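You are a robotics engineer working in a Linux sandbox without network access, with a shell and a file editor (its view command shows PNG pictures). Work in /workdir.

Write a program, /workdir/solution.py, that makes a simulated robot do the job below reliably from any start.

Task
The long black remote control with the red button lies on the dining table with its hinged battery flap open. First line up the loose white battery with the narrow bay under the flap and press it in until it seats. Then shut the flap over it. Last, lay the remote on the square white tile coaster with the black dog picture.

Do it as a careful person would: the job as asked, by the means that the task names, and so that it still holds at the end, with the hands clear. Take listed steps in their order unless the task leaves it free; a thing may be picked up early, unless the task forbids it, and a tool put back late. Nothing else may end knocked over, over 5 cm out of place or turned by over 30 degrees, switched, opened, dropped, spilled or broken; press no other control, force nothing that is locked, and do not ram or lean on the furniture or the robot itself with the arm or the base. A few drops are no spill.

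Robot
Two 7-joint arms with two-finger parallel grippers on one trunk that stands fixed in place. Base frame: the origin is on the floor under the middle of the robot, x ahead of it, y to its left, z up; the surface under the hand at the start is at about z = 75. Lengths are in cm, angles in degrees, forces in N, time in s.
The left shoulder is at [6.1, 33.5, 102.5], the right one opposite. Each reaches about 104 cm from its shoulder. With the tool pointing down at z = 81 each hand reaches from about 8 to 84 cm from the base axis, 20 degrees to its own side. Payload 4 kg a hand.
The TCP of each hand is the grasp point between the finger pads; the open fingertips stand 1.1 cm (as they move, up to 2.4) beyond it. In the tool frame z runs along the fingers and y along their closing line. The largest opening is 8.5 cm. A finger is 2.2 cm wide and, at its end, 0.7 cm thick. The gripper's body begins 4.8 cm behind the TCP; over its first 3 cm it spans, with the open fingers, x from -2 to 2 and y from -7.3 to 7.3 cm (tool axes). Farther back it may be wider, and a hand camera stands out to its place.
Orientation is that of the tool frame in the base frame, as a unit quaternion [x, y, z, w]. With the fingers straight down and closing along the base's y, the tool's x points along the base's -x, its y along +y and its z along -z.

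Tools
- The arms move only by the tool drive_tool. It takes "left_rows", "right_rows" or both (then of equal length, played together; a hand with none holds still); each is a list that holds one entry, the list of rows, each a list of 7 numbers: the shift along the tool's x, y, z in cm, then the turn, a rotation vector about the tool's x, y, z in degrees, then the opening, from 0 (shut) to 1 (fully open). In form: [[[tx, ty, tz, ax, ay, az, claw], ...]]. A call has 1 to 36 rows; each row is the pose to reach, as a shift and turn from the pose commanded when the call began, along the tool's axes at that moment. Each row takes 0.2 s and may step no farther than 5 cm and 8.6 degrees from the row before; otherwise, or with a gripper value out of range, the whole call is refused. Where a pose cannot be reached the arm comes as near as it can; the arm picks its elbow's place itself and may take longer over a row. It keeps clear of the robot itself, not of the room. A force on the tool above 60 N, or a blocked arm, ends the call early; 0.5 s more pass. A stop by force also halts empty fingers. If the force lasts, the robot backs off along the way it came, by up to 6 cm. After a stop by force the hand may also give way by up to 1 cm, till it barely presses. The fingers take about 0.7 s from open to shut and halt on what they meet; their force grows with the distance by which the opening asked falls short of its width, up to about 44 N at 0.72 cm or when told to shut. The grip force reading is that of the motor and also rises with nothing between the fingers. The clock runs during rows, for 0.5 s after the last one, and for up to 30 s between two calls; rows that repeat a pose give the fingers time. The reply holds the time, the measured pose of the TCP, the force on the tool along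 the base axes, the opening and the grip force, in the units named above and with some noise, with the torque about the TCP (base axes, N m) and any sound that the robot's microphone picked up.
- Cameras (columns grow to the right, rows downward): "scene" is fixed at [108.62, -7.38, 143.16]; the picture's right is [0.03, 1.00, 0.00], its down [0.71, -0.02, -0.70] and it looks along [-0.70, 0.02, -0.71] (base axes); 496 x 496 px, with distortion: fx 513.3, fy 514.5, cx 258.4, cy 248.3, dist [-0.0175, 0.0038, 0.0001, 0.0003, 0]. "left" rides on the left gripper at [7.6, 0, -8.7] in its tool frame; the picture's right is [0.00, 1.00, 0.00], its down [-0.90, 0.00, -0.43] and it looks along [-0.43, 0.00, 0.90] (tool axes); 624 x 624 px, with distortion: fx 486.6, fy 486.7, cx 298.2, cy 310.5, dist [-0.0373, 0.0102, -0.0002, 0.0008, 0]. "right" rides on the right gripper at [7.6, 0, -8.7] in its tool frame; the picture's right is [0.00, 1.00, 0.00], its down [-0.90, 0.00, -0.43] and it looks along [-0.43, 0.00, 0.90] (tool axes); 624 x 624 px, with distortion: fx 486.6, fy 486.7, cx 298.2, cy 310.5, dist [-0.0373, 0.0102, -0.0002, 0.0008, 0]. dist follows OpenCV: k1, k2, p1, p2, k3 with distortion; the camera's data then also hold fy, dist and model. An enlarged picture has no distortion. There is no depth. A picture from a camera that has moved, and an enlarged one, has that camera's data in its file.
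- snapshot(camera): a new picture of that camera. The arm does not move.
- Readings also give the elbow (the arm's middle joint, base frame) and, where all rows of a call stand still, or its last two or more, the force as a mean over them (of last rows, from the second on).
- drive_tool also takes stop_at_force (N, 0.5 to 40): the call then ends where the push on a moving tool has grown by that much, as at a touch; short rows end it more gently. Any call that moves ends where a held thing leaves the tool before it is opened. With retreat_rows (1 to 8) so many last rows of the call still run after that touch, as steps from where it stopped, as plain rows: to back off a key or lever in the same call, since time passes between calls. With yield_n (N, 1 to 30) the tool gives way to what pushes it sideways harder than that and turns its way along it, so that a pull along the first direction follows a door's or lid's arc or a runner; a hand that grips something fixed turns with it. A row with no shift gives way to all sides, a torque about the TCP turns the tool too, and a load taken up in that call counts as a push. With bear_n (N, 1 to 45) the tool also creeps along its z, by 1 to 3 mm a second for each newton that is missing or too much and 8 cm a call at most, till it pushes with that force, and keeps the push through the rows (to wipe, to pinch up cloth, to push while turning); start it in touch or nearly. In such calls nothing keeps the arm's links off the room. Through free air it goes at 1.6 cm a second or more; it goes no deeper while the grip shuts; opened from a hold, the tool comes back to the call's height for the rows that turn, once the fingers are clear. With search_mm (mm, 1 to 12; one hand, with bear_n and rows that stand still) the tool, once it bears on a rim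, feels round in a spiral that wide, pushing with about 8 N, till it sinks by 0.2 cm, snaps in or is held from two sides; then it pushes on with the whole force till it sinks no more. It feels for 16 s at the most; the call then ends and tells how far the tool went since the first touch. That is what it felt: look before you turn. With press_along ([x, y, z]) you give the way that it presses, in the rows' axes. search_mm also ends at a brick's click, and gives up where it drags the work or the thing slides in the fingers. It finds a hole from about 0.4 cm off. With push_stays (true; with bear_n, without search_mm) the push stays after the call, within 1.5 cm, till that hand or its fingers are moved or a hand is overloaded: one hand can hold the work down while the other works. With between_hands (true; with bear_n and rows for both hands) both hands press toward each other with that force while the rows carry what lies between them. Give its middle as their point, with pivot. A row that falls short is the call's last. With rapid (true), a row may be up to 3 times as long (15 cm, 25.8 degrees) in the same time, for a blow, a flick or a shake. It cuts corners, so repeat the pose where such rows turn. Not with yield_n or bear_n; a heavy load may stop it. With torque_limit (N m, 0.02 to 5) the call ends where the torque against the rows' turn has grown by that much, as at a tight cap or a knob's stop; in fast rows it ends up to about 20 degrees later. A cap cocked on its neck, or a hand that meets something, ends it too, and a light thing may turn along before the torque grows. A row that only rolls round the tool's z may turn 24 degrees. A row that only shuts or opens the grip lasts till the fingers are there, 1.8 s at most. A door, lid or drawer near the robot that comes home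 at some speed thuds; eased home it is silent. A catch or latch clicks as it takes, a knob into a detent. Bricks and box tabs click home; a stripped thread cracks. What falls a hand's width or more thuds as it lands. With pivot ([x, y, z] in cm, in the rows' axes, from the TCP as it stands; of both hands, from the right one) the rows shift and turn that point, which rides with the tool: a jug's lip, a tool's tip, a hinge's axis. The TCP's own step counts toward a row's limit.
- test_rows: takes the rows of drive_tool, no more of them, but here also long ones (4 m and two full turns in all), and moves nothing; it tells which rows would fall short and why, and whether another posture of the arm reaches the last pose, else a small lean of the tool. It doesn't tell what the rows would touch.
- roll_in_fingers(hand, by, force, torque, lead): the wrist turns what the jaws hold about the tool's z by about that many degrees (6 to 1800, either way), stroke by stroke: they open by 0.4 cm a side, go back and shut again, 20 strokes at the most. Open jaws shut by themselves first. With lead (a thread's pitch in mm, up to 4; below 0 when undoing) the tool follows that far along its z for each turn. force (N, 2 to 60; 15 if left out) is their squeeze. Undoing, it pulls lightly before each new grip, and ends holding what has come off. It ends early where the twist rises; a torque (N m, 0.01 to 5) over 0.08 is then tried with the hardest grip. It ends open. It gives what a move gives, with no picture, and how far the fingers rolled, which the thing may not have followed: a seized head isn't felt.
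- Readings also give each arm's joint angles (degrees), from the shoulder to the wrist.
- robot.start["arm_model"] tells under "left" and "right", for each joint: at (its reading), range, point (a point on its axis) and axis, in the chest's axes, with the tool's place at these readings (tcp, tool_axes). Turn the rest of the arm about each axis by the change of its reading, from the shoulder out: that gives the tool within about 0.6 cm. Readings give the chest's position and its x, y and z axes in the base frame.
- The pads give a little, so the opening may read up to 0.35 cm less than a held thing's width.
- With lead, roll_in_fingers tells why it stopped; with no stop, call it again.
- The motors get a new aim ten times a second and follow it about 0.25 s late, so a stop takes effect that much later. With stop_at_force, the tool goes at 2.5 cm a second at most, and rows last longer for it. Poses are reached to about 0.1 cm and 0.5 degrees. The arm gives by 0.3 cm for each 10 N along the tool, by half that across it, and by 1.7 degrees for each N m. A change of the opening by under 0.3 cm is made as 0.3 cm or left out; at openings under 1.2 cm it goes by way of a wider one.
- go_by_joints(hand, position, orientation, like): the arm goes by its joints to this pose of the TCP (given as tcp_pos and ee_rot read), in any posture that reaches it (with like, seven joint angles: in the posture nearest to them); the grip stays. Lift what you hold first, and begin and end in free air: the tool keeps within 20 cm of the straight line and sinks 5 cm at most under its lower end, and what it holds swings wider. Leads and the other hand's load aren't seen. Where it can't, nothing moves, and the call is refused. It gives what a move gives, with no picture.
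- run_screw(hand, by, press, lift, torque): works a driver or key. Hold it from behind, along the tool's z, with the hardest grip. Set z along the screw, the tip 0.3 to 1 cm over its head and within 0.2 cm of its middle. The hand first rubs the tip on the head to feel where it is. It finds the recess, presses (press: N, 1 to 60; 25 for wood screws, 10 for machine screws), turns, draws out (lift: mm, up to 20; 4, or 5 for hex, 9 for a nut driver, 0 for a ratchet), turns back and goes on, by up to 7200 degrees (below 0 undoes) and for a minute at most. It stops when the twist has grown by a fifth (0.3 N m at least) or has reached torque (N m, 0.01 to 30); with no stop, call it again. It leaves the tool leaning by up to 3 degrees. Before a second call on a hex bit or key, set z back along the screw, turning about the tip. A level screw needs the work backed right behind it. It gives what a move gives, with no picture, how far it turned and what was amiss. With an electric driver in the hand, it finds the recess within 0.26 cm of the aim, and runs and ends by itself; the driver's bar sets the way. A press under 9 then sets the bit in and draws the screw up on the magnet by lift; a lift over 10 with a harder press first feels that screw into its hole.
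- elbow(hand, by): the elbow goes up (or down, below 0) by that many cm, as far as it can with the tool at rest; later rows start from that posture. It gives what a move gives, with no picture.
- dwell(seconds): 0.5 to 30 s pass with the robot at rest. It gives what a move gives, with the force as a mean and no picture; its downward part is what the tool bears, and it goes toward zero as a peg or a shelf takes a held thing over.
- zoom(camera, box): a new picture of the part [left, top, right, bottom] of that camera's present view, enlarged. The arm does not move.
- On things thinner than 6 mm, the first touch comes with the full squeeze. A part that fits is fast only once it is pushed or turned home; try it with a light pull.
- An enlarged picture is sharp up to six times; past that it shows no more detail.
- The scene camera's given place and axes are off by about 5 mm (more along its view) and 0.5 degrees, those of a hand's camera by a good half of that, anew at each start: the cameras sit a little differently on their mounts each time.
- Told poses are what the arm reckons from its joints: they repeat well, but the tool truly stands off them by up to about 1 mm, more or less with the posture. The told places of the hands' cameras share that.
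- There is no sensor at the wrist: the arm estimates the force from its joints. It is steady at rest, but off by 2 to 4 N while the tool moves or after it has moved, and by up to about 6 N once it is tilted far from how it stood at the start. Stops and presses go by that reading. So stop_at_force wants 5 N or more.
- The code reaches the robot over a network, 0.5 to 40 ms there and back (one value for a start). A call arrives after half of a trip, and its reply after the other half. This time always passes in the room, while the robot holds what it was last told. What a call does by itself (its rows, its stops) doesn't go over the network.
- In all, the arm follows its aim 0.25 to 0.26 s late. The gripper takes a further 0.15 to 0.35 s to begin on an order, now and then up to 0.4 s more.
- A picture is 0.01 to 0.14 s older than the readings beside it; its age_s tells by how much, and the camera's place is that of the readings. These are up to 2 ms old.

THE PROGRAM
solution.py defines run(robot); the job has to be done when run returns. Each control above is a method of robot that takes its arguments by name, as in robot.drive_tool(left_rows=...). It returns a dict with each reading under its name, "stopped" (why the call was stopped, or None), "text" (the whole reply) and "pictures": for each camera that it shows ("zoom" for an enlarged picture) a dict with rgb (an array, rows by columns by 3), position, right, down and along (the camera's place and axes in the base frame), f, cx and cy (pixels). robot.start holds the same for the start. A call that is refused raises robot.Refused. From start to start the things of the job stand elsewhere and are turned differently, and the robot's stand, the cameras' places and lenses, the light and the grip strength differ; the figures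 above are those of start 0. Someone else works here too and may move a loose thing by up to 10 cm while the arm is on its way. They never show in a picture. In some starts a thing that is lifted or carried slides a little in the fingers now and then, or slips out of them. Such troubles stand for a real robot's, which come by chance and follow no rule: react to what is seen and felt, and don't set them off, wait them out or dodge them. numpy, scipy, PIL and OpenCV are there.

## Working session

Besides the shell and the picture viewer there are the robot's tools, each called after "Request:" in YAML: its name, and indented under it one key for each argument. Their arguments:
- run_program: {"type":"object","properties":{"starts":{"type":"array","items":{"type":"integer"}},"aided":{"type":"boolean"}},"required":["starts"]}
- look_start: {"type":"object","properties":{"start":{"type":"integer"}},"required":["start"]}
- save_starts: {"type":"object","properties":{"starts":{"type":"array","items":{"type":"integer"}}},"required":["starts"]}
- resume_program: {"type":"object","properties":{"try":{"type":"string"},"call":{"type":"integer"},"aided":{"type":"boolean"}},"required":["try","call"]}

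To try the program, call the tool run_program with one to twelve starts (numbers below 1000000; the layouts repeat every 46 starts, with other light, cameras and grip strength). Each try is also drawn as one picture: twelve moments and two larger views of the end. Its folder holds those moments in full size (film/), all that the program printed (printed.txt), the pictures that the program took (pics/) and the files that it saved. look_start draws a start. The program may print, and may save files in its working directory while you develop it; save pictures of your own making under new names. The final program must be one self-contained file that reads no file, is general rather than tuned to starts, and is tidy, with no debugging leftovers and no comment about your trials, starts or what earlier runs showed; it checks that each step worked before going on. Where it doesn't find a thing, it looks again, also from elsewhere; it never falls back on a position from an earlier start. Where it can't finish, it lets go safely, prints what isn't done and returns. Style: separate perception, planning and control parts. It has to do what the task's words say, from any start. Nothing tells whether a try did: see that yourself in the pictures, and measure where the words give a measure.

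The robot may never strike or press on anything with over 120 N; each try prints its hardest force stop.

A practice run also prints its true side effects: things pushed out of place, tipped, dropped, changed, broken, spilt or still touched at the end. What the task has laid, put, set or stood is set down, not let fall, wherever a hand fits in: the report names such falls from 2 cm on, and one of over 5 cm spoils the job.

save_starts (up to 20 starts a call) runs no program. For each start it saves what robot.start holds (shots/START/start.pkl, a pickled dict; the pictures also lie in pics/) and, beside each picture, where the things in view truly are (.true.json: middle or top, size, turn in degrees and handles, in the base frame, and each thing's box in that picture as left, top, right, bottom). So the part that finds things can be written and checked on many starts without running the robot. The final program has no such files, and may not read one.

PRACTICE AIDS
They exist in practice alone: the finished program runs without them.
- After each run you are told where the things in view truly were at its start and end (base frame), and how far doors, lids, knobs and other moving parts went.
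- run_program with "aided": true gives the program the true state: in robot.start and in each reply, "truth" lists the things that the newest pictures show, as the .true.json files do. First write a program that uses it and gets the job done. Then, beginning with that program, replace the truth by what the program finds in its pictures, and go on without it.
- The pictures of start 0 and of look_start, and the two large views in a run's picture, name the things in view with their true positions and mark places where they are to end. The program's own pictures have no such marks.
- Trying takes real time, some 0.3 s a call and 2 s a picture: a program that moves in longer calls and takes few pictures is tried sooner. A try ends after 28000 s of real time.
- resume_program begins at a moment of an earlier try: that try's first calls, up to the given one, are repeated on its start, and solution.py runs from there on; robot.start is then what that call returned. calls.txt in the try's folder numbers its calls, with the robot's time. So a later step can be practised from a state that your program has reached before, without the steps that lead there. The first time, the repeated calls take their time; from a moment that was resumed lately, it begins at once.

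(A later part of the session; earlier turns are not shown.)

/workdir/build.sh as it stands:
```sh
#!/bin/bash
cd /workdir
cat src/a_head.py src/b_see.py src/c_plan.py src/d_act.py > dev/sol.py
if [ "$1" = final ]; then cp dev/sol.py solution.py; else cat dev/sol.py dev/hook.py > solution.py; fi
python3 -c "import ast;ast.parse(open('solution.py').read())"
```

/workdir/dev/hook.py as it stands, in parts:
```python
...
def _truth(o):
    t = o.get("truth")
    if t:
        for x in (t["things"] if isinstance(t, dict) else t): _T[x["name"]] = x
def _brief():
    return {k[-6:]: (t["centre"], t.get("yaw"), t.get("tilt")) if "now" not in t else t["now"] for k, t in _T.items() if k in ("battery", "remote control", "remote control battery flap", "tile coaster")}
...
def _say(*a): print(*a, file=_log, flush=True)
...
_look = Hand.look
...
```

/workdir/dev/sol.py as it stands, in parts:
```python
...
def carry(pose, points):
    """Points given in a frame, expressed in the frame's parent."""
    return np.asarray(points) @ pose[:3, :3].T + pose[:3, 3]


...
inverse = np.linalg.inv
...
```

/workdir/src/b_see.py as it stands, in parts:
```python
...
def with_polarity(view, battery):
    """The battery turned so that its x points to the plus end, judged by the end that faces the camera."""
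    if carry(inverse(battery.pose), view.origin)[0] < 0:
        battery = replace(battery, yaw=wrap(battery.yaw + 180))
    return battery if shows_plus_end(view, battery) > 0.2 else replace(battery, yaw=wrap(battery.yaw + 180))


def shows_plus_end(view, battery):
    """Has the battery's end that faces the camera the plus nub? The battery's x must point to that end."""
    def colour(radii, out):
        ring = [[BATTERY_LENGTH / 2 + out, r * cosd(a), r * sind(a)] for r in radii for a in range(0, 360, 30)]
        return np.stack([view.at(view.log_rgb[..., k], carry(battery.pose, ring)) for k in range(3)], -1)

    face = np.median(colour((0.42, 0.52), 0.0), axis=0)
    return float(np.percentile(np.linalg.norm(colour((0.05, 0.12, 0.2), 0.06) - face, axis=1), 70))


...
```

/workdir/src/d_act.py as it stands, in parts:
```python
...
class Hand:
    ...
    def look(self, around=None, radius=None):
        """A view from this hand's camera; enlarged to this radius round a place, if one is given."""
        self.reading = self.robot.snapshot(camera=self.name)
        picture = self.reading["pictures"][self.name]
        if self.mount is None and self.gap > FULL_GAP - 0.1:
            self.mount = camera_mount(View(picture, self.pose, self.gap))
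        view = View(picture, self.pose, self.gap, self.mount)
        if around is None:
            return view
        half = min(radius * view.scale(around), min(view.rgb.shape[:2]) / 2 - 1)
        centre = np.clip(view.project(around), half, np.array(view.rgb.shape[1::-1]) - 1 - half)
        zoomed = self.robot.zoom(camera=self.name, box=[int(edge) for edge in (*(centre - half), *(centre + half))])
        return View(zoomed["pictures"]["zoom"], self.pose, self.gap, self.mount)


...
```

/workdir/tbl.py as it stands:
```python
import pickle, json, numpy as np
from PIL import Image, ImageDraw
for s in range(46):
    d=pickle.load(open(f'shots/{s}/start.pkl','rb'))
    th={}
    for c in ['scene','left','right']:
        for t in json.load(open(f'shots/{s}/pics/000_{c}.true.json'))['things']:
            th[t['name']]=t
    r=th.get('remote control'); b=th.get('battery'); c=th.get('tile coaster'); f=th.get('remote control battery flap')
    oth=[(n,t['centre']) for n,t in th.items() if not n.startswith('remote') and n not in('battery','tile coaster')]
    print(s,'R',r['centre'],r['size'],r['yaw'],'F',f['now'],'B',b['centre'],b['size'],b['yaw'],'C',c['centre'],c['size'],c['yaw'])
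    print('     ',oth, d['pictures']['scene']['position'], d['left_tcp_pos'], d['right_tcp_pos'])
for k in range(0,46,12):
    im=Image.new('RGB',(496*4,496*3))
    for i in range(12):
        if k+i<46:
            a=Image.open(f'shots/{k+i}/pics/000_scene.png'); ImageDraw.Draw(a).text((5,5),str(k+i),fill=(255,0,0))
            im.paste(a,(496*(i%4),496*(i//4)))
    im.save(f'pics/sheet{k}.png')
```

```bash
cd /workdir && python3 tbl.py; cat dev/util.py dev/gam.py
```

```text
0 R [63.8, -4.0, 76.0] [7.2, 17.5, 2.0] 32.0 F 118.0 B [68.1, 15.0, 75.7] [4.9, 1.4, 1.4] -180.0 C [58.0, -29.5, 75.4] [10.0, 10.0, 0.8] -166.0
      [('candle lid', [90.0, -25.0, 85.2]), ('jar candle', [90.0, -25.0, 80.0])] [108.62  -7.38 143.16] [44.46, 11.7, 105.67] [56.05, -26.1, 95.51]
1 R [83.0, 5.9, 76.0] [7.2, 17.5, 2.0] 62.0 F 118.0 B [68.1, 25.0, 75.7] [4.9, 1.4, 1.4] 180.0 C [59.2, 0.5, 75.4] [10.0, 10.0, 0.8] -178.0
      [('candle lid', [90.0, -15.0, 85.2]), ('jar candle', [90.0, -15.0, 80.0])] [112.48  46.59 135.92] [48.01, 25.47, 100.25] [52.35, -14.51, 100.21]
2 R [85.6, 8.0, 76.0] [7.2, 17.5, 2.0] -72.0 F 118.0 B [68.1, 25.0, 75.7] [4.9, 1.4, 1.4] 180.0 C [57.8, 3.2, 75.4] [10.0, 10.0, 0.8] 127.0
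      [] [114.05  54.36 182.75] [48.66, 24.17, 104.26] [44.23, -12.46, 104.3]
3 R [91.6, -1.7, 76.0] [7.2, 17.5, 2.0] -150.0 F 118.0 B [73.1, 20.0, 75.7] [4.9, 1.4, 1.4] 180.0 C [60.5, -34.4, 75.4] [10.0, 10.0, 0.8] 86.0
      [] [113.07 -42.93 155.07] [50.62, 19.73, 100.49] [47.92, -25.69, 103.16]
4 R [76.7, -9.3, 76.0] [7.2, 17.5, 2.0] -35.0 F 118.0 B [68.1, 15.0, 75.7] [4.9, 1.4, 1.4] -180.0 C [59.7, -18.3, 75.4] [10.0, 10.0, 0.8] 110.0
      [('front charger bay', [88.8, 16.7, 78.6]), ('back charger bay', [88.8, 12.5, 78.6]), ('battery charger', [88.0, 14.2, 76.5])] [ 94.31  41.87 139.14] [50.62, 19.81, 99.56] [48.62, -24.33, 101.84]
5 R [86.3, -4.2, 76.0] [7.2, 17.5, 2.0] 141.0 F 118.0 B [68.1, 20.0, 75.7] [4.9, 1.4, 1.4] -180.0 C [59.3, -4.2, 75.4] [10.0, 10.0, 0.8] -156.0
      [('front charger bay', [88.8, 21.7, 78.6]), ('back charger bay', [88.8, 17.5, 78.6]), ('battery charger', [88.0, 19.2, 76.5]), ('candle lid', [90.0, -20.0, 85.2])] [106.29 -42.23 144.41] [50.26, 20.67, 98.35] [48.54, -24.45, 100.16]
6 R [66.2, 7.9, 76.0] [7.2, 17.5, 2.0] -91.0 F 118.0 B [68.1, 20.0, 75.7] [4.9, 1.4, 1.4] 180.0 C [66.8, -8.6, 75.4] [10.0, 10.0, 0.8] 133.0
      [('candle lid', [90.0, -20.0, 85.2]), ('jar candle', [90.0, -20.0, 80.0])] [ 94.53  22.75 146.68] [48.91, 23.64, 101.09] [53.14, -11.42, 99.98]
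7 R [71.9, -0.8, 76.0] [7.2, 17.5, 2.0] 27.0 F 118.0 B [68.1, 15.0, 75.7] [4.9, 1.4, 1.4] 180.0 C [56.8, -28.9, 75.4] [10.0, 10.0, 0.8] 18.0
      [('candle lid', [90.0, -25.0, 85.2]), ('back charger bay', [88.8, 12.5, 78.6]), ('front charger bay', [88.8, 16.7, 78.6]), ('battery charger', [88.0, 14.2, 76.5]), ('jar candle', [90.0, -25.0, 80.0])] [118.69  23.9  178.31] [52.87, 12.59, 99.26] [52.87, -33.66, 96.4]
8 R [93.8, -7.9, 76.0] [7.2, 17.5, 2.0] -103.0 F 118.0 B [68.1, 15.0, 75.7] [4.9, 1.4, 1.4] 180.0 C [64.4, -18.2, 75.4] [10.0, 10.0, 0.8] 54.0
      [('candle lid', [90.0, -25.0, 85.2])] [123.67  28.59 144.19] [50.21, 20.85, 104.95] [49.67, -22.12, 102.23]
9 R [59.0, -3.5, 76.0] [7.2, 17.5, 2.0] 146.0 F 118.0 B [68.1, 20.0, 75.7] [4.9, 1.4, 1.4] 180.0 C [56.1, -37.4, 75.4] [10.0, 10.0, 0.8] 30.0
      [('candle lid', [90.0, -20.0, 85.2]), ('jar candle', [90.0, -20.0, 80.0])] [104.66 -56.41 134.28] [43.6, 14.56, 104.91] [56.36, -27.35, 97.06]
10 R [83.0, 5.3, 76.0] [7.2, 17.5, 2.0] -92.0 F 118.0 B [68.1, 20.0, 75.7] [4.9, 1.4, 1.4] -180.0 C [56.3, -39.0, 75.4] [10.0, 10.0, 0.8] -89.0
      [('back charger bay', [88.8, 17.5, 78.6]), ('front charger bay', [88.8, 21.7, 78.6])] [ 99.81  45.12 143.31] [51.09, 18.42, 102.45] [43.67, -14.44, 105.1]
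11 R [81.7, 0.7, 76.0] [7.2, 17.5, 2.0] -84.0 F 118.0 B [68.1, 20.0, 75.7] [4.9, 1.4, 1.4] 180.0 C [59.7, -29.5, 75.4] [10.0, 10.0, 0.8] 94.0
      [('candle lid', [90.0, -20.0, 85.2]), ('back charger bay', [88.8, 17.5, 78.6]), ('front charger bay', [88.8, 21.7, 78.6]), ('battery charger', [88.0, 19.2, 76.5]), ('jar candle', [90.0, -20.0, 80.0])] [ 73.46  57.61 139.43] [51.29, 17.92, 96.27] [51.0, -18.89, 98.05]
12 R [57.0, 14.0, 76.0] [7.2, 17.5, 2.0] 40.0 F 118.0 B [68.1, 25.0, 75.7] [4.9, 1.4, 1.4] 180.0 C [56.6, -5.3, 75.4] [10.0, 10.0, 0.8] -151.0
      [('candle lid', [90.0, -15.0, 85.2]), ('jar candle', [90.0, -15.0, 80.0]), ('candle snuffer', [90.8, 41.0, 76.6])] [101.66  34.72 140.08] [52.5, 40.69, 101.27] [52.29, -15.0, 102.06]
13 R [91.8, -1.3, 76.0] [7.2, 17.5, 2.0] 43.0 F 118.0 B [68.1, 20.0, 75.7] [4.9, 1.4, 1.4] 180.0 C [60.0, -28.1, 75.4] [10.0, 10.0, 0.8] 21.0
      [('front charger bay', [88.8, 21.7, 78.6]), ('back charger bay', [88.8, 17.5, 78.6]), ('battery charger', [88.0, 19.2, 76.5])] [108.8   37.48 149.98] [50.52, 20.09, 98.29] [46.56, -28.04, 103.95]
14 R [88.4, 0.0, 76.0] [7.2, 17.5, 2.0] -84.0 F 118.0 B [68.1, 20.0, 75.7] [4.9, 1.4, 1.4] 180.0 C [56.8, -1.3, 75.4] [10.0, 10.0, 0.8] -19.0
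      [('front charger bay', [88.8, 21.7, 78.6]), ('back charger bay', [88.8, 17.5, 78.6]), ('battery charger', [88.0, 19.2, 76.5]), ('arc lighter', [93.3, 30.0, 75.7]), ('candle snuffer', [90.8, 36.0, 76.6]), ('lighter switch', [91.2, 30.0, 76.7]), ('candle lid', [90.0, -20.0, 85.2]), ('jar candle', [90.0, -20.0, 80.0])] [121.26  -4.02 147.88] [56.53, 27.05, 97.71] [51.41, -17.71, 101.24]
15 R [63.1, -2.7, 76.0] [7.2, 17.5, 2.0] -128.0 F 118.0 B [68.1, 15.0, 75.7] [4.9, 1.4, 1.4] -180.0 C [59.6, -23.2, 75.4] [10.0, 10.0, 0.8] 123.0
      [] [ 94.32  34.38 137.48] [51.11, 18.49, 104.48] [48.03, -25.46, 101.27]
16 R [70.6, -2.4, 76.0] [7.2, 17.5, 2.0] 167.0 F 118.0 B [68.1, 20.0, 75.7] [4.9, 1.4, 1.4] 180.0 C [56.9, -34.8, 75.4] [10.0, 10.0, 0.8] 25.0
      [('candle lid', [90.0, -20.0, 85.2]), ('jar candle', [90.0, -20.0, 80.0])] [113.28 -47.1  130.68] [49.33, 22.77, 105.76] [57.46, -25.19, 95.89]
17 R [88.2, -4.9, 76.0] [7.2, 17.5, 2.0] -39.0 F 118.0 B [68.1, 15.0, 75.7] [4.9, 1.4, 1.4] 180.0 C [60.1, -3.0, 75.4] [10.0, 10.0, 0.8] 175.0
      [('front charger bay', [88.8, 16.7, 78.6]), ('candle snuffer', [90.8, 31.0, 76.6]), ('arc lighter', [93.3, 25.0, 75.7]), ('battery charger', [88.0, 14.2, 76.5]), ('back charger bay', [88.8, 12.5, 78.6]), ('battery tester test button', [79.6, 53.0, 77.2]), ('lighter switch', [91.2, 25.0, 76.7]), ('battery tester', [83.0, 53.0, 76.6]), ('candle lid', [90.0, -25.0, 85.2])] [118.98 -38.6  132.26] [56.12, 26.93, 97.09] [49.73, -22.0, 104.78]
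18 R [79.2, 0.9, 76.0] [7.2, 17.5, 2.0] 100.0 F 118.0 B [68.1, 20.0, 75.7] [4.9, 1.4, 1.4] 180.0 C [59.1, -11.3, 75.4] [10.0, 10.0, 0.8] 4.0
      [('candle lid', [90.0, -20.0, 85.2]), ('back charger bay', [88.8, 17.5, 78.6]), ('front charger bay', [88.8, 21.7, 78.6]), ('jar candle', [90.0, -20.0, 80.0]), ('battery charger', [88.0, 19.2, 76.5])] [ 94.23  33.76 151.82] [51.37, 17.81, 101.16] [51.5, -17.35, 99.9]
19 R [70.5, 5.5, 76.0] [7.2, 17.5, 2.0] -77.0 F 118.0 B [73.1, 15.0, 75.7] [4.9, 1.4, 1.4] -180.0 C [70.4, -11.9, 75.4] [10.0, 10.0, 0.8] -162.0
      [] [138.8   43.89 148.15] [48.72, 24.09, 101.38] [50.99, -18.87, 99.63]
20 R [81.8, 5.9, 76.0] [7.2, 17.5, 2.0] -108.0 F 118.0 B [73.1, 20.0, 75.7] [4.9, 1.4, 1.4] 180.0 C [62.0, -23.3, 75.4] [10.0, 10.0, 0.8] 149.0
      [] [128.59 -20.24 135.74] [48.36, 24.8, 106.27] [52.62, -13.47, 102.24]
21 R [62.8, 6.0, 76.0] [7.2, 17.5, 2.0] -2.0 F 118.0 B [73.1, 25.0, 75.7] [4.9, 1.4, 1.4] 180.0 C [60.6, -12.4, 75.4] [10.0, 10.0, 0.8] 63.0
      [] [110.77  31.09 134.24] [52.45, 30.41, 95.63] [44.59, -11.33, 105.63]
22 R [66.8, 8.1, 76.0] [7.2, 17.5, 2.0] -95.0 F 118.0 B [68.1, 15.0, 75.7] [4.9, 1.4, 1.4] 180.0 C [56.3, -43.1, 75.4] [10.0, 10.0, 0.8] 121.0
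      [('front charger bay', [88.8, 16.7, 78.6]), ('back charger bay', [88.8, 12.5, 78.6]), ('battery charger', [88.0, 14.2, 76.5])] [102.22 -65.32 139.68] [51.75, 16.53, 98.94] [48.09, -25.4, 104.86]
23 R [70.2, 9.0, 76.0] [7.2, 17.5, 2.0] -70.0 F 118.0 B [73.1, 20.0, 75.7] [4.9, 1.4, 1.4] -180.0 C [60.2, -14.9, 75.4] [10.0, 10.0, 0.8] -12.0
      [] [ 81.23  58.41 135.45] [47.92, 25.61, 103.98] [50.8, -19.26, 97.7]
24 R [81.0, -3.9, 76.0] [7.2, 17.5, 2.0] -107.0 F 118.0 B [73.1, 20.0, 75.7] [4.9, 1.4, 1.4] -180.0 C [61.4, -33.9, 75.4] [10.0, 10.0, 0.8] -39.0
      [] [112.14 -26.45 153.96] [52.04, 15.7, 97.15] [49.49, -22.51, 99.73]
25 R [70.5, -0.9, 76.0] [7.2, 17.5, 2.0] -125.0 F 118.0 B [73.1, 15.0, 75.7] [4.9, 1.4, 1.4] -180.0 C [60.3, -43.3, 75.4] [10.0, 10.0, 0.8] -4.0
      [] [ 91.49 -52.86 155.74] [52.51, 13.82, 100.88] [48.43, -24.65, 101.07]
26 R [89.7, -2.3, 76.0] [7.2, 17.5, 2.0] -8.0 F 118.0 B [68.1, 20.0, 75.7] [4.9, 1.4, 1.4] 180.0 C [59.4, -31.5, 75.4] [10.0, 10.0, 0.8] -88.0
      [('back charger bay', [88.8, 17.5, 78.6]), ('front charger bay', [88.8, 21.7, 78.6]), ('battery charger', [88.0, 19.2, 76.5]), ('candle lid', [90.0, -20.0, 85.2])] [ 84.54  75.07 173.43] [51.32, 17.9, 96.01] [50.04, -21.21, 100.96]
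27 R [77.2, 1.4, 76.0] [7.2, 17.5, 2.0] 7.0 F 118.0 B [73.1, 15.0, 75.7] [4.9, 1.4, 1.4] -180.0 C [64.7, -1.7, 75.4] [10.0, 10.0, 0.8] -168.0
      [] [ 89.9  -49.57 133.85] [50.42, 20.19, 105.25] [43.49, -14.89, 106.08]
28 R [83.7, 3.0, 76.0] [7.2, 17.5, 2.0] -25.0 F 118.0 B [73.1, 20.0, 75.7] [4.9, 1.4, 1.4] 180.0 C [62.5, 2.4, 75.4] [10.0, 10.0, 0.8] 89.0
      [('front charger bay', [93.8, 21.7, 78.6]), ('battery charger', [93.0, 19.2, 76.5])] [ 88.76  57.49 142.44] [54.58, 30.84, 96.43] [52.3, -14.63, 101.02]
29 R [69.0, -9.8, 76.0] [7.2, 17.5, 2.0] 55.0 F 118.0 B [73.1, 15.0, 75.7] [4.9, 1.4, 1.4] 180.0 C [64.2, -33.9, 75.4] [10.0, 10.0, 0.8] -157.0
      [] [  9.24 -57.51 129.86] [52.35, 14.62, 103.62] [50.95, -35.43, 104.44]
30 R [70.6, 2.4, 76.0] [7.2, 17.5, 2.0] 93.0 F 118.0 B [73.1, 20.0, 75.7] [4.9, 1.4, 1.4] 180.0 C [60.2, -15.7, 75.4] [10.0, 10.0, 0.8] 74.0
      [] [ 86.38  52.42 134.7 ] [49.65, 22.07, 105.56] [50.34, -20.47, 103.48]
31 R [76.0, 2.0, 76.0] [7.2, 17.5, 2.0] 39.0 F 118.0 B [73.1, 15.0, 75.7] [4.9, 1.4, 1.4] 180.0 C [73.8, -18.1, 75.4] [10.0, 10.0, 0.8] -37.0
      [] [104.85  65.07 168.7 ] [50.56, 19.98, 102.61] [49.41, -22.6, 106.34]
32 R [79.4, -4.9, 76.0] [7.2, 17.5, 2.0] 29.0 F 118.0 B [73.1, 25.0, 75.7] [4.9, 1.4, 1.4] -180.0 C [62.3, -25.4, 75.4] [10.0, 10.0, 0.8] -70.0
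      [('candle lid', [95.0, -15.0, 85.2])] [108.96  47.15 131.37] [52.09, 15.63, 101.81] [54.94, -30.17, 95.36]
33 R [84.2, 0.2, 76.0] [7.2, 17.5, 2.0] -95.0 F 118.0 B [68.1, 20.0, 75.7] [4.9, 1.4, 1.4] -180.0 C [61.1, -12.1, 75.4] [10.0, 10.0, 0.8] 179.0
      [('front charger bay', [88.8, 21.7, 78.6]), ('battery charger', [88.0, 19.2, 76.5]), ('back charger bay', [88.8, 17.5, 78.6]), ('arc lighter', [93.3, 30.0, 75.7]), ('candle snuffer', [90.8, 36.0, 76.6]), ('lighter switch', [91.2, 30.0, 76.7]), ('jar candle', [90.0, -20.0, 80.0]), ('battery tester', [83.0, 58.0, 76.6])] [127.23  30.31 130.73] [55.71, 28.97, 96.26] [50.02, -21.19, 96.66]
34 R [89.6, -6.7, 76.0] [7.2, 17.5, 2.0] 70.0 F 118.0 B [68.1, 20.0, 75.7] [4.9, 1.4, 1.4] 180.0 C [56.6, -21.7, 75.4] [10.0, 10.0, 0.8] -43.0
      [('back charger bay', [88.8, 17.5, 78.6]), ('battery charger', [88.0, 19.2, 76.5]), ('front charger bay', [88.8, 21.7, 78.6])] [127.53  25.21 138.64] [52.81, 12.96, 97.73] [48.49, -24.6, 104.05]
35 R [70.5, -10.9, 76.0] [7.2, 17.5, 2.0] -175.0 F 118.0 B [68.1, 20.0, 75.7] [4.9, 1.4, 1.4] 180.0 C [56.3, -31.2, 75.4] [10.0, 10.0, 0.8] -99.0
      [('back charger bay', [88.8, 17.5, 78.6]), ('front charger bay', [88.8, 21.7, 78.6]), ('battery charger', [88.0, 19.2, 76.5]), ('candle lid', [90.0, -20.0, 85.2])] [106.25  55.85 170.27] [52.41, 14.36, 99.68] [50.14, -20.95, 105.96]
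36 R [81.1, -3.1, 76.0] [7.2, 17.5, 2.0] -36.0 F 118.0 B [68.1, 20.0, 75.7] [4.9, 1.4, 1.4] 180.0 C [57.7, -21.5, 75.4] [10.0, 10.0, 0.8] -29.0
      [] [107.26  -4.48 154.79] [49.44, 22.62, 105.04] [46.84, -27.59, 104.02]
37 R [91.7, -9.8, 76.0] [7.2, 17.5, 2.0] 52.0 F 118.0 B [68.1, 15.0, 75.7] [4.9, 1.4, 1.4] 180.0 C [63.0, -12.5, 75.4] [10.0, 10.0, 0.8] 107.0
      [] [ 81.1  -56.57 152.41] [44.58, 11.17, 106.23] [46.73, -27.77, 104.85]
38 R [63.1, 12.6, 76.0] [7.2, 17.5, 2.0] -65.0 F 118.0 B [68.1, 25.0, 75.7] [4.9, 1.4, 1.4] -180.0 C [59.4, -16.9, 75.4] [10.0, 10.0, 0.8] -152.0
      [('candle lid', [90.0, -15.0, 85.2]), ('front charger bay', [88.8, 26.7, 78.6]), ('jar candle', [90.0, -15.0, 80.0]), ('battery charger', [88.0, 24.2, 76.5]), ('back charger bay', [88.8, 22.5, 78.6]), ('candle snuffer', [90.8, 41.0, 76.6]), ('arc lighter', [93.3, 35.0, 75.7])] [103.67   1.88 149.84] [51.78, 35.36, 99.52] [53.31, -10.55, 101.86]
39 R [55.5, 1.9, 76.0] [7.2, 17.5, 2.0] -154.0 F 118.0 B [68.1, 15.0, 75.7] [4.9, 1.4, 1.4] -180.0 C [56.6, -30.2, 75.4] [10.0, 10.0, 0.8] 28.0
      [('candle lid', [90.0, -25.0, 85.2]), ('front charger bay', [88.8, 16.7, 78.6]), ('back charger bay', [88.8, 12.5, 78.6]), ('battery charger', [88.0, 14.2, 76.5]), ('jar candle', [90.0, -25.0, 80.0])] [108.61 -39.04 132.46] [50.93, 18.92, 99.37] [50.02, -21.31, 96.79]
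40 R [86.2, -7.0, 76.0] [7.2, 17.5, 2.0] 99.0 F 118.0 B [68.1, 20.0, 75.7] [4.9, 1.4, 1.4] 180.0 C [61.5, -13.5, 75.4] [10.0, 10.0, 0.8] -51.0
      [('back charger bay', [88.8, 17.5, 78.6]), ('front charger bay', [88.8, 21.7, 78.6]), ('battery charger', [88.0, 19.2, 76.5])] [102.45  48.92 139.43] [50.89, 19.01, 101.92] [48.28, -25.05, 102.56]
41 R [86.6, -0.5, 76.0] [7.2, 17.5, 2.0] 0.0 F 118.0 B [68.1, 15.0, 75.7] [4.9, 1.4, 1.4] -180.0 C [57.1, -3.0, 75.4] [10.0, 10.0, 0.8] -20.0
      [('candle lid', [90.0, -25.0, 85.2]), ('jar candle', [90.0, -25.0, 80.0]), ('front charger bay', [88.8, 16.7, 78.6])] [120.59  32.83 129.21] [50.01, 21.25, 100.75] [52.56, -26.23, 97.02]
42 R [79.8, 0.8, 76.0] [7.2, 17.5, 2.0] 133.0 F 118.0 B [73.1, 20.0, 75.7] [4.9, 1.4, 1.4] 180.0 C [61.9, -11.3, 75.4] [10.0, 10.0, 0.8] 22.0
      [] [120.25  34.5  133.37] [46.46, 28.33, 105.06] [52.23, -14.94, 96.07]
43 R [82.5, 1.3, 76.0] [7.2, 17.5, 2.0] -47.0 F 118.0 B [68.1, 25.0, 75.7] [4.9, 1.4, 1.4] 180.0 C [56.1, -22.7, 75.4] [10.0, 10.0, 0.8] -136.0
      [('candle lid', [90.0, -15.0, 85.2])] [121.54  27.17 138.44] [49.73, 21.86, 105.05] [49.73, -21.96, 98.04]
44 R [76.1, 4.9, 76.0] [7.2, 17.5, 2.0] 117.0 F 118.0 B [68.1, 20.0, 75.7] [4.9, 1.4, 1.4] 180.0 C [59.4, -22.4, 75.4] [10.0, 10.0, 0.8] -180.0
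      [('candle lid', [90.0, -20.0, 85.2]), ('front charger bay', [88.8, 21.7, 78.6]), ('back charger bay', [88.8, 17.5, 78.6]), ('battery charger', [88.0, 19.2, 76.5]), ('jar candle', [90.0, -20.0, 80.0]), ('arc lighter', [93.3, 30.0, 75.7]), ('candle snuffer', [90.8, 36.0, 76.6]), ('lighter switch', [91.2, 30.0, 76.7])] [110.04 -10.11 152.52] [52.01, 25.57, 98.12] [52.51, -13.96, 100.48]
45 R [62.1, -8.9, 76.0] [7.2, 17.5, 2.0] 116.0 F 118.0 B [68.1, 20.0, 75.7] [4.9, 1.4, 1.4] 180.0 C [58.1, -33.4, 75.4] [10.0, 10.0, 0.8] 49.0
      [('candle lid', [90.0, -20.0, 85.2]), ('back charger bay', [88.8, 17.5, 78.6]), ('front charger bay', [88.8, 21.7, 78.6]), ('battery charger', [88.0, 19.2, 76.5])] [101.86  29.39 142.51] [51.46, 17.47, 99.1] [49.89, -21.66, 99.3]
import sys; sys.path.insert(0,'dev')
from sol import *
import pickle, json, time, glob
from PIL import Image
def draw(im,view,shape,col=(0,255,0),k=1):
    for part in shape:
        h=cv2.convexHull(np.clip((view.project(part)+0.5)*k-0.5,-1e4,1e4).astype('f4'))
        cv2.polylines(im,[np.round(h*8).astype('i4')],True,col,1,cv2.LINE_AA,3)
def gam(a,g=0.6): return (255*(a/255.)**g).astype('u1').copy()
def tool_of(d,h):
    T=np.eye(4); T[:3,:3]=Rotation.from_quat(d[h+'_ee_rot']).as_matrix(); T[:3,3]=d[h+'_tcp_pos']; return T
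def tool_p(p):
    T=np.eye(4); T[:3,:3]=p['R']; T[:3,3]=p['tcp']; return T
def start(s): return pickle.load(open(f'shots/{s%46}/start.pkl','rb'))
def true_things(s):
    th={}
    for c in ['scene','left','right']:
        for t in json.load(open(f'shots/{s%46}/pics/000_{c}.true.json'))['things']: th[t['name']]=t
    r,b,c=th['remote control'],th['battery'],th['tile coaster']
    return Remote(*r['centre'][:2],r['yaw'],118.),Battery(*b['centre'][:2],b['yaw']),Coaster(*c['centre'][:2],c['yaw'])
def start_mount(s,h):
    d=start(s); return camera_mount(View(d['pictures'][h],tool_of(d,h),d[h+'_finger_gap']))
def start_views(s):
    d=start(s)
    return [View(d['pictures'][h],tool_of(d,h),8.5,start_mount(s,h)) for h in HANDS]+[View(d['pictures']['scene'])]
def survey_views(s):
    out=[]
    for h in HANDS:
        p=pickle.load(open(f'runs/012_start{s}/survey_{h}.pkl','rb'))
        out.append(View(p,tool_p(p),p['gap'],camera_mount(View(p,tool_p(p),p['gap']))))
    return out+[View(pickle.load(open(f'runs/012_start{s}/survey_scene.pkl','rb')))]
SS=[2,3,5,8,9,11,12,17,22,25,27,29]
import sys
from PIL import Image, ImageDraw
import numpy as np
out=sys.argv[1]; cols=int(sys.argv[2]); size=int(sys.argv[3]); fs=sys.argv[4:]
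rows=(len(fs)+cols-1)//cols
im=Image.new('RGB',(cols*size,rows*size))
for i,f in enumerate(fs):
    a=Image.open(f).convert('RGB'); k=size/max(a.size); a=a.resize((int(a.size[0]*k),int(a.size[1]*k)),Image.LANCZOS)
    a=Image.fromarray((255*(np.array(a)/255.)**0.65).astype('uint8'))
    ImageDraw.Draw(a).text((4,4),'/'.join(f.split('/')[-3:]),fill=(255,255,0)); im.paste(a,(size*(i%cols),size*(i//cols)))
im.save(out)
```

```bash
cd /workdir && python3 - <<'E'
import re
p='src/b_see.py'; s=open(p).read()
s=s.replace("return battery if shows_plus_end(view, battery) > 0.2 else","return battery if nub_contrast(view, battery) > 0.5 else")
s=s.replace('''def shows_plus_end(view, battery):
    """Has the battery's end that faces the camera the plus nub? The battery's x must point to that end."""''','''def nub_contrast(view, battery):
    """How much the middle of the end toward the battery's x stands out from the rest of that end."""''')
open(p,'w').write(s)
p='dev/hook.py'; s=open(p).read()
s=s.replace("shows_plus_end","nub_contrast")
open(p,'w').write(s)
E
./build.sh && echo ok
```

```text
ok
```

Request:
run_program:
  starts: [9]
  aided: true

```text
start 9: the program crashed; ended at 8 s after 3 calls; force stops 0; side effects: none; picture: runs/013_start9/film.png
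truly, at the start (base frame, cm): remote control middle [59.0, -3.5, 76.0], turned 146.0 degrees; remote control battery flap middle [60.6, -1.1, 80.2], turned to 118.0 degrees (shut 0.0, open 125.0); tile coaster middle [56.1, -37.4, 75.4], turned 30.0 degrees; remote control power button middle [55.6, -8.7, 77.2], slid to -0.0 (shut 0.0, open 0.2); remote control channel down button middle [60.1, -5.2, 77.2], slid to -0.0 (shut 0.0, open 0.2); remote control channel up button middle [57.1, -3.2, 77.2], slid to -0.0 (shut 0.0, open 0.2); candle lid middle [90.0, -20.0, 85.2], turned 180.0 degrees; battery middle [68.1, 20.0, 75.7], turned 180.0 degrees; jar candle middle [90.0, -20.0, 80.0], turned 180.0 degrees
truly, at the end (base frame, cm): remote control middle [59.0, -3.5, 76.0], turned 146.0 degrees; remote control battery flap middle [60.6, -1.1, 80.2], turned to 118.0 degrees (shut 0.0, open 125.0); tile coaster middle [56.1, -37.4, 75.4], turned 30.0 degrees; remote control channel up button middle [57.1, -3.2, 77.2], slid to -0.0 (shut 0.0, open 0.2); remote control channel down button middle [60.1, -5.2, 77.2], slid to -0.0 (shut 0.0, open 0.2); remote control power button middle [55.6, -8.7, 77.2], slid to -0.0 (shut 0.0, open 0.2); battery middle [68.1, 20.0, 75.7], turned 180.0 degrees
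truly, parts that move: remote control battery flap turns from 0 (shut) to 125 (open) degrees: 118 at the start, 118 to 118 on the way, 118 at the end; remote control power button slides from 0 (shut) to 2 (open) mm: -0 at the start, -0 to -0 on the way, -0 at the end; remote control channel down button slides from 0 (shut) to 2 (open) mm: -0 at the start, -0 to -0 on the way, -0 at the end; remote control channel up button slides from 0 (shut) to 2 (open) mm: -0 at the start, -0 to -0 on the way, -0 at the end
Traceback (most recent call last):
  File "solution.py", line 1475, in run
    Job(robot).run()
    ~~~~~~~~~~~~~~^^
  File "solution.py", line 1456, in run
    self.survey(thorough)
    ~~~~~~~~~~~^^^^^^^^^^
  File "solution.py", line 1242, in survey
    views = self.look_round((0, 2, 3, 1) if thorough else (0, 1))
  File "solution.py", line 1238, in look_round
    views.append(hand.look())
                 ~~~~~~~~~^^
  File "solution.py", line 1496, in _l
    v = _look(self, *a); _T.clear(); _truth(self.reading); _say("  look", v.n, self.name, _brief()); return v
  File "solution.py", line 1201, in look
    view = View(picture, self.pose, self.gap, self.mount)
                         ^^^^^^^^^
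  File "solution.py", line 1100, in pose
    pose = frame(self.reading[self.name + "_tcp_pos"])
                 ~~~~~~~~~~~~^^^^^^^^^^^^^^^^^^^^^^^^
KeyError: 'right_tcp_pos'
```

```bash
cd /workdir && cat runs/013_start9/log.txt runs/013_start9/calls.txt; ls runs/013_start9 runs/013_start9/pics; cat dev/base.py
```

```text
  t=5.4 r n=24 {} p=[55.37, -20.55, 110.03] err=[-0.01  0.03 -0.02] 0.2 F=[0.7, -0.1, -1.9] gap=8.53 g=0.0 tip=33.72 j=[-33, 19, -49, 87, -3, 58, 39] 
  t=8.2 r n=11 {} p=[55.03, -18.05, 115.01] err=[ 0.03 -0.05  0.01] 0.4 F=[-0.7, -0.8, -0.8] gap=8.53 g=0.1 tip=38.65 j=[0, 4, -28, 95, 25, 48, -39] 
1 5.4 s drive_tool
2 8.2 s drive_tool
3 8.2 s snapshot
runs/013_start9:
calls.txt
film
film.png
log.txt
pics
printed.txt
solution.py
v001.pkl
v002.pkl

runs/013_start9/pics:
000_left.json
000_left.png
000_right.json
000_right.png
000_scene.json
000_scene.png
004_right.json
004_right.png
import numpy as np, json, pickle
from scipy.spatial.transform import Rotation as Rot
from PIL import Image

def down(yaw, tilt=0.0):
    """tool pointing down; yaw=0: camera on the robot side looking to +x. tilt>0: fingers lean to the camera's look direction"""
    R0=np.diag([-1.,1,-1])
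    return Rot.from_euler('z',yaw,degrees=True).as_matrix()@Rot.from_euler('y',-tilt,degrees=True).as_matrix()@R0

class Arm:
    def __init__(s,robot,hand,st):
        s.r=robot; s.h=hand; s.st=st; s.claw=1.0
    @property
    def p(s): return np.array(s.st['last'][s.h+'_tcp_pos'],float)
    @property
    def R(s): return Rot.from_quat(s.st['last'][s.h+'_ee_rot']).as_matrix()
    def rows(s,p,R,claw,step=4.0,ang=8.0):
        d=s.R.T@(np.array(p)-s.p); rv=Rot.from_matrix(s.R.T@R).as_rotvec(degrees=True)
        n=max(1,int(np.ceil(max(np.linalg.norm(d)/step,np.linalg.norm(rv)/ang))))
        return [list(map(float,np.r_[d*k/n,rv*k/n,claw])) for k in range(1,n+1)]
    def drive(s,rows,**kw):
        o=s.r.drive_tool(**{s.h+'_rows':[rows]},**kw); s.st['last']=o; return o
    def move(s,p,R=None,claw=None,step=4.0,ang=8.0,hold=0,**kw):
        if R is None: R=s.R
        if claw is not None: s.claw=claw
        while True:
            rows=s.rows(p,R,s.claw,step,ang)
            if len(rows)+hold<=36: break
            o=s.drive(rows[:30],**kw)
            if o['stopped']: return o
        return s.drive(rows+[rows[-1]]*hold,**kw)
    def grip(s,claw,n=1):
        s.claw=claw
        return s.drive([[0,0,0,0,0,0,claw]]*n)
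def save(name,pic):
    Image.fromarray(pic['rgb']).save(name+'.png')
    pickle.dump(pic,open(name+'.pkl','wb'))
def truth(o): return {t['name']:t for t in (o['truth']['things'] if isinstance(o['truth'],dict) and 'things' in o['truth'] else o['truth'])}
def project(pic,P):
    d=np.atleast_2d(P)-pic['position']; z=d@pic['along']; x=d@pic['right']/z; y=d@pic['down']/z
    if 'dist' in pic and pic['dist'] is not None:
        k1,k2,p1,p2,k3=pic['dist']; r2=x*x+y*y; g=1+k1*r2+k2*r2**2+k3*r2**3
        x,y=x*g+2*p1*x*y+p2*(r2+2*x*x), y*g+p1*(r2+2*y*y)+2*p2*x*y
    return np.c_[pic['f']*x+pic['cx'],pic.get('fy',pic['f'])*y+pic['cy']]
def brief(o,h='left'):
    return f"t={o['t']} p={o[h+'_tcp_pos']} F={o[h+'_ft_force']} gap={o[h+'_finger_gap']} g={o[h+'_gripper_force']} "+str([l[:110] for l in o['text'].split('\n') if not l.startswith(('left_','right_','chest','t:')) and 'allow' not in l])+str([k for k in o if not k.startswith(('left_','right_','chest')) and k not in('t','text','stopped','truth','pictures')])
def tr(robot,h='left',name=None):
    o=robot.snapshot(camera=h); T=truth(o)
    if name: save(name,o['pictures'][h])
    print('   ',{k[-6:]:(t['centre'],t.get('yaw'),t.get('tilt')) if 'now' not in t else t['now'] for k,t in T.items() if k in('battery','remote control','remote control battery flap')})
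    return T
def scz(robot,P,name,half=10):
    sc=robot.snapshot(camera='scene')['pictures']['scene'] if 'scene' not in robot.start['pictures'] else robot.start['pictures']['scene']
    q=project(sc,P)[0]; h=half/np.linalg.norm(P-sc['position'])*sc['f']
    save(name,robot.zoom(camera='scene',box=[int(q[0]-h),int(q[1]-h),int(q[0]+h),int(q[1]+h)])['pictures']['zoom'])
def rot(ax,deg): return Rot.from_rotvec(np.array(ax,float)*deg,degrees=True).as_matrix()
```

```bash
cd /workdir && python3 - <<'E'
p='src/d_act.py'; s=open(p).read()
s=s.replace('''        self.reading = self.robot.snapshot(camera=self.name)
        picture = self.reading["pictures"][self.name]
''','''        picture = self.robot.snapshot(camera=self.name)["pictures"][self.name]
''')
open(p,'w').write(s)
p='dev/hook.py'; s=open(p).read()
s=s.replace('''    v = _look(self, *a); _T.clear(); _truth(self.reading); _say("  look", v.n, self.name, _brief()); return v
''','''    v = _look(self, *a); _say("  look", v.n, self.name, _brief(), carry(inverse(self.pose), _LAST[0]["pictures"][self.name]["position"]).round(2)); return v
''')
s+='''
_LAST = [None]
class _Spy:
    def __init__(s, r): s._r = r
    def __getattr__(s, k): return getattr(s._r, k)
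    def snapshot(s, **k):
        o = s._r.snapshot(**k); _T.clear(); _truth(o); _LAST[0] = o; return o
_run = run
def run(robot):
    t = _tm.process_time()
    try: _run(_Spy(robot))
    finally: _say("cpu", round(_tm.process_time() - t))
'''
open(p,'w').write(s)
E
./build.sh && echo ok
```

```text
ok
```

Request:
run_program:
  starts: [9]
  aided: true

```text
start 9: the program ran to its end; ended at 569 s after 274 calls; force stops 0; side effects: none; picture: runs/014_start9/film.png
truly, at the start (base frame, cm): remote control middle [59.0, -3.5, 76.0], turned 146.0 degrees; remote control battery flap middle [60.6, -1.1, 80.2], turned to 118.0 degrees (shut 0.0, open 125.0); tile coaster middle [56.1, -37.4, 75.4], turned 30.0 degrees; remote control power button middle [55.6, -8.7, 77.2], slid to -0.0 (shut 0.0, open 0.2); remote control channel down button middle [60.1, -5.2, 77.2], slid to -0.0 (shut 0.0, open 0.2); remote control channel up button middle [57.1, -3.2, 77.2], slid to -0.0 (shut 0.0, open 0.2); candle lid middle [90.0, -20.0, 85.2], turned 180.0 degrees; battery middle [68.1, 20.0, 75.7], turned 180.0 degrees; jar candle middle [90.0, -20.0, 80.0], turned 180.0 degrees
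truly, at the end (base frame, cm): remote control middle [55.9, -37.2, 76.8], turned 160.0 degrees; remote control battery flap middle [58.4, -30.5, 77.6], turned to -0.0 degrees (shut 0.0, open 125.0); tile coaster middle [56.1, -37.4, 75.4], turned 30.0 degrees; remote control channel up button middle [54.0, -37.4, 78.0], slid to -0.0 (shut 0.0, open 0.2); remote control channel down button middle [57.3, -38.6, 78.0], slid to -0.0 (shut 0.0, open 0.2); remote control power button middle [53.8, -43.1, 78.0], slid to -0.0 (shut 0.0, open 0.2); battery middle [58.0, -31.2, 76.9], turned -19.0 degrees; candle lid middle [90.0, -20.0, 85.2], turned 180.0 degrees
truly, parts that move: remote control battery flap turns from 0 (shut) to 125 (open) degrees: 118 at the start, -0 to 125 on the way, -0 at the end; remote control power button slides from 0 (shut) to 2 (open) mm: -0 at the start, -0 to -0 on the way, -0 at the end; remote control channel down button slides from 0 (shut) to 2 (open) mm: -0 at the start, -0 to -0 on the way, -0 at the end; remote control channel up button slides from 0 (shut) to 2 (open) mm: -0 at the start, -0 to -0 on the way, -0 at the end; front charger bay slides from 0 (shut) to 0 (open) mm: -0 at the start, -0 to -0 on the way, -0 at the end; back charger bay slides from 0 (shut) to 0 (open) mm: -0 at the start, -0 to -0 on the way, -0 at the end; lighter switch slides from 0 (shut) to 10 (open) mm: 0 at the start, 0 to 0 on the way, 0 at the end
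Putting the battery into the bay with the left hand.
Trouble: the thing slipped out of the fingers.
Putting the battery into the bay with the left hand.
Trouble: the thing slipped out of the fingers.
Moving the remote control with the left hand.
Trouble: the remote control is not where it was.
Moving the remote control with the right hand.
Putting the battery into the bay with the left hand.
Shutting the flap with the right hand.
Laying the remote control on the coaster with the right hand.
Trouble: the thing slipped out of the fingers.
Laying the remote control on the coaster with the right hand.
Trouble: the thing slipped out of the fingers.
Laying the remote control on the coaster with the right hand.
Trouble: the remote control is not where it was.
Laying the remote control on the coaster with the right hand.
Done: the battery is seated, the flap is shut and the remote control lies on the coaster.
```

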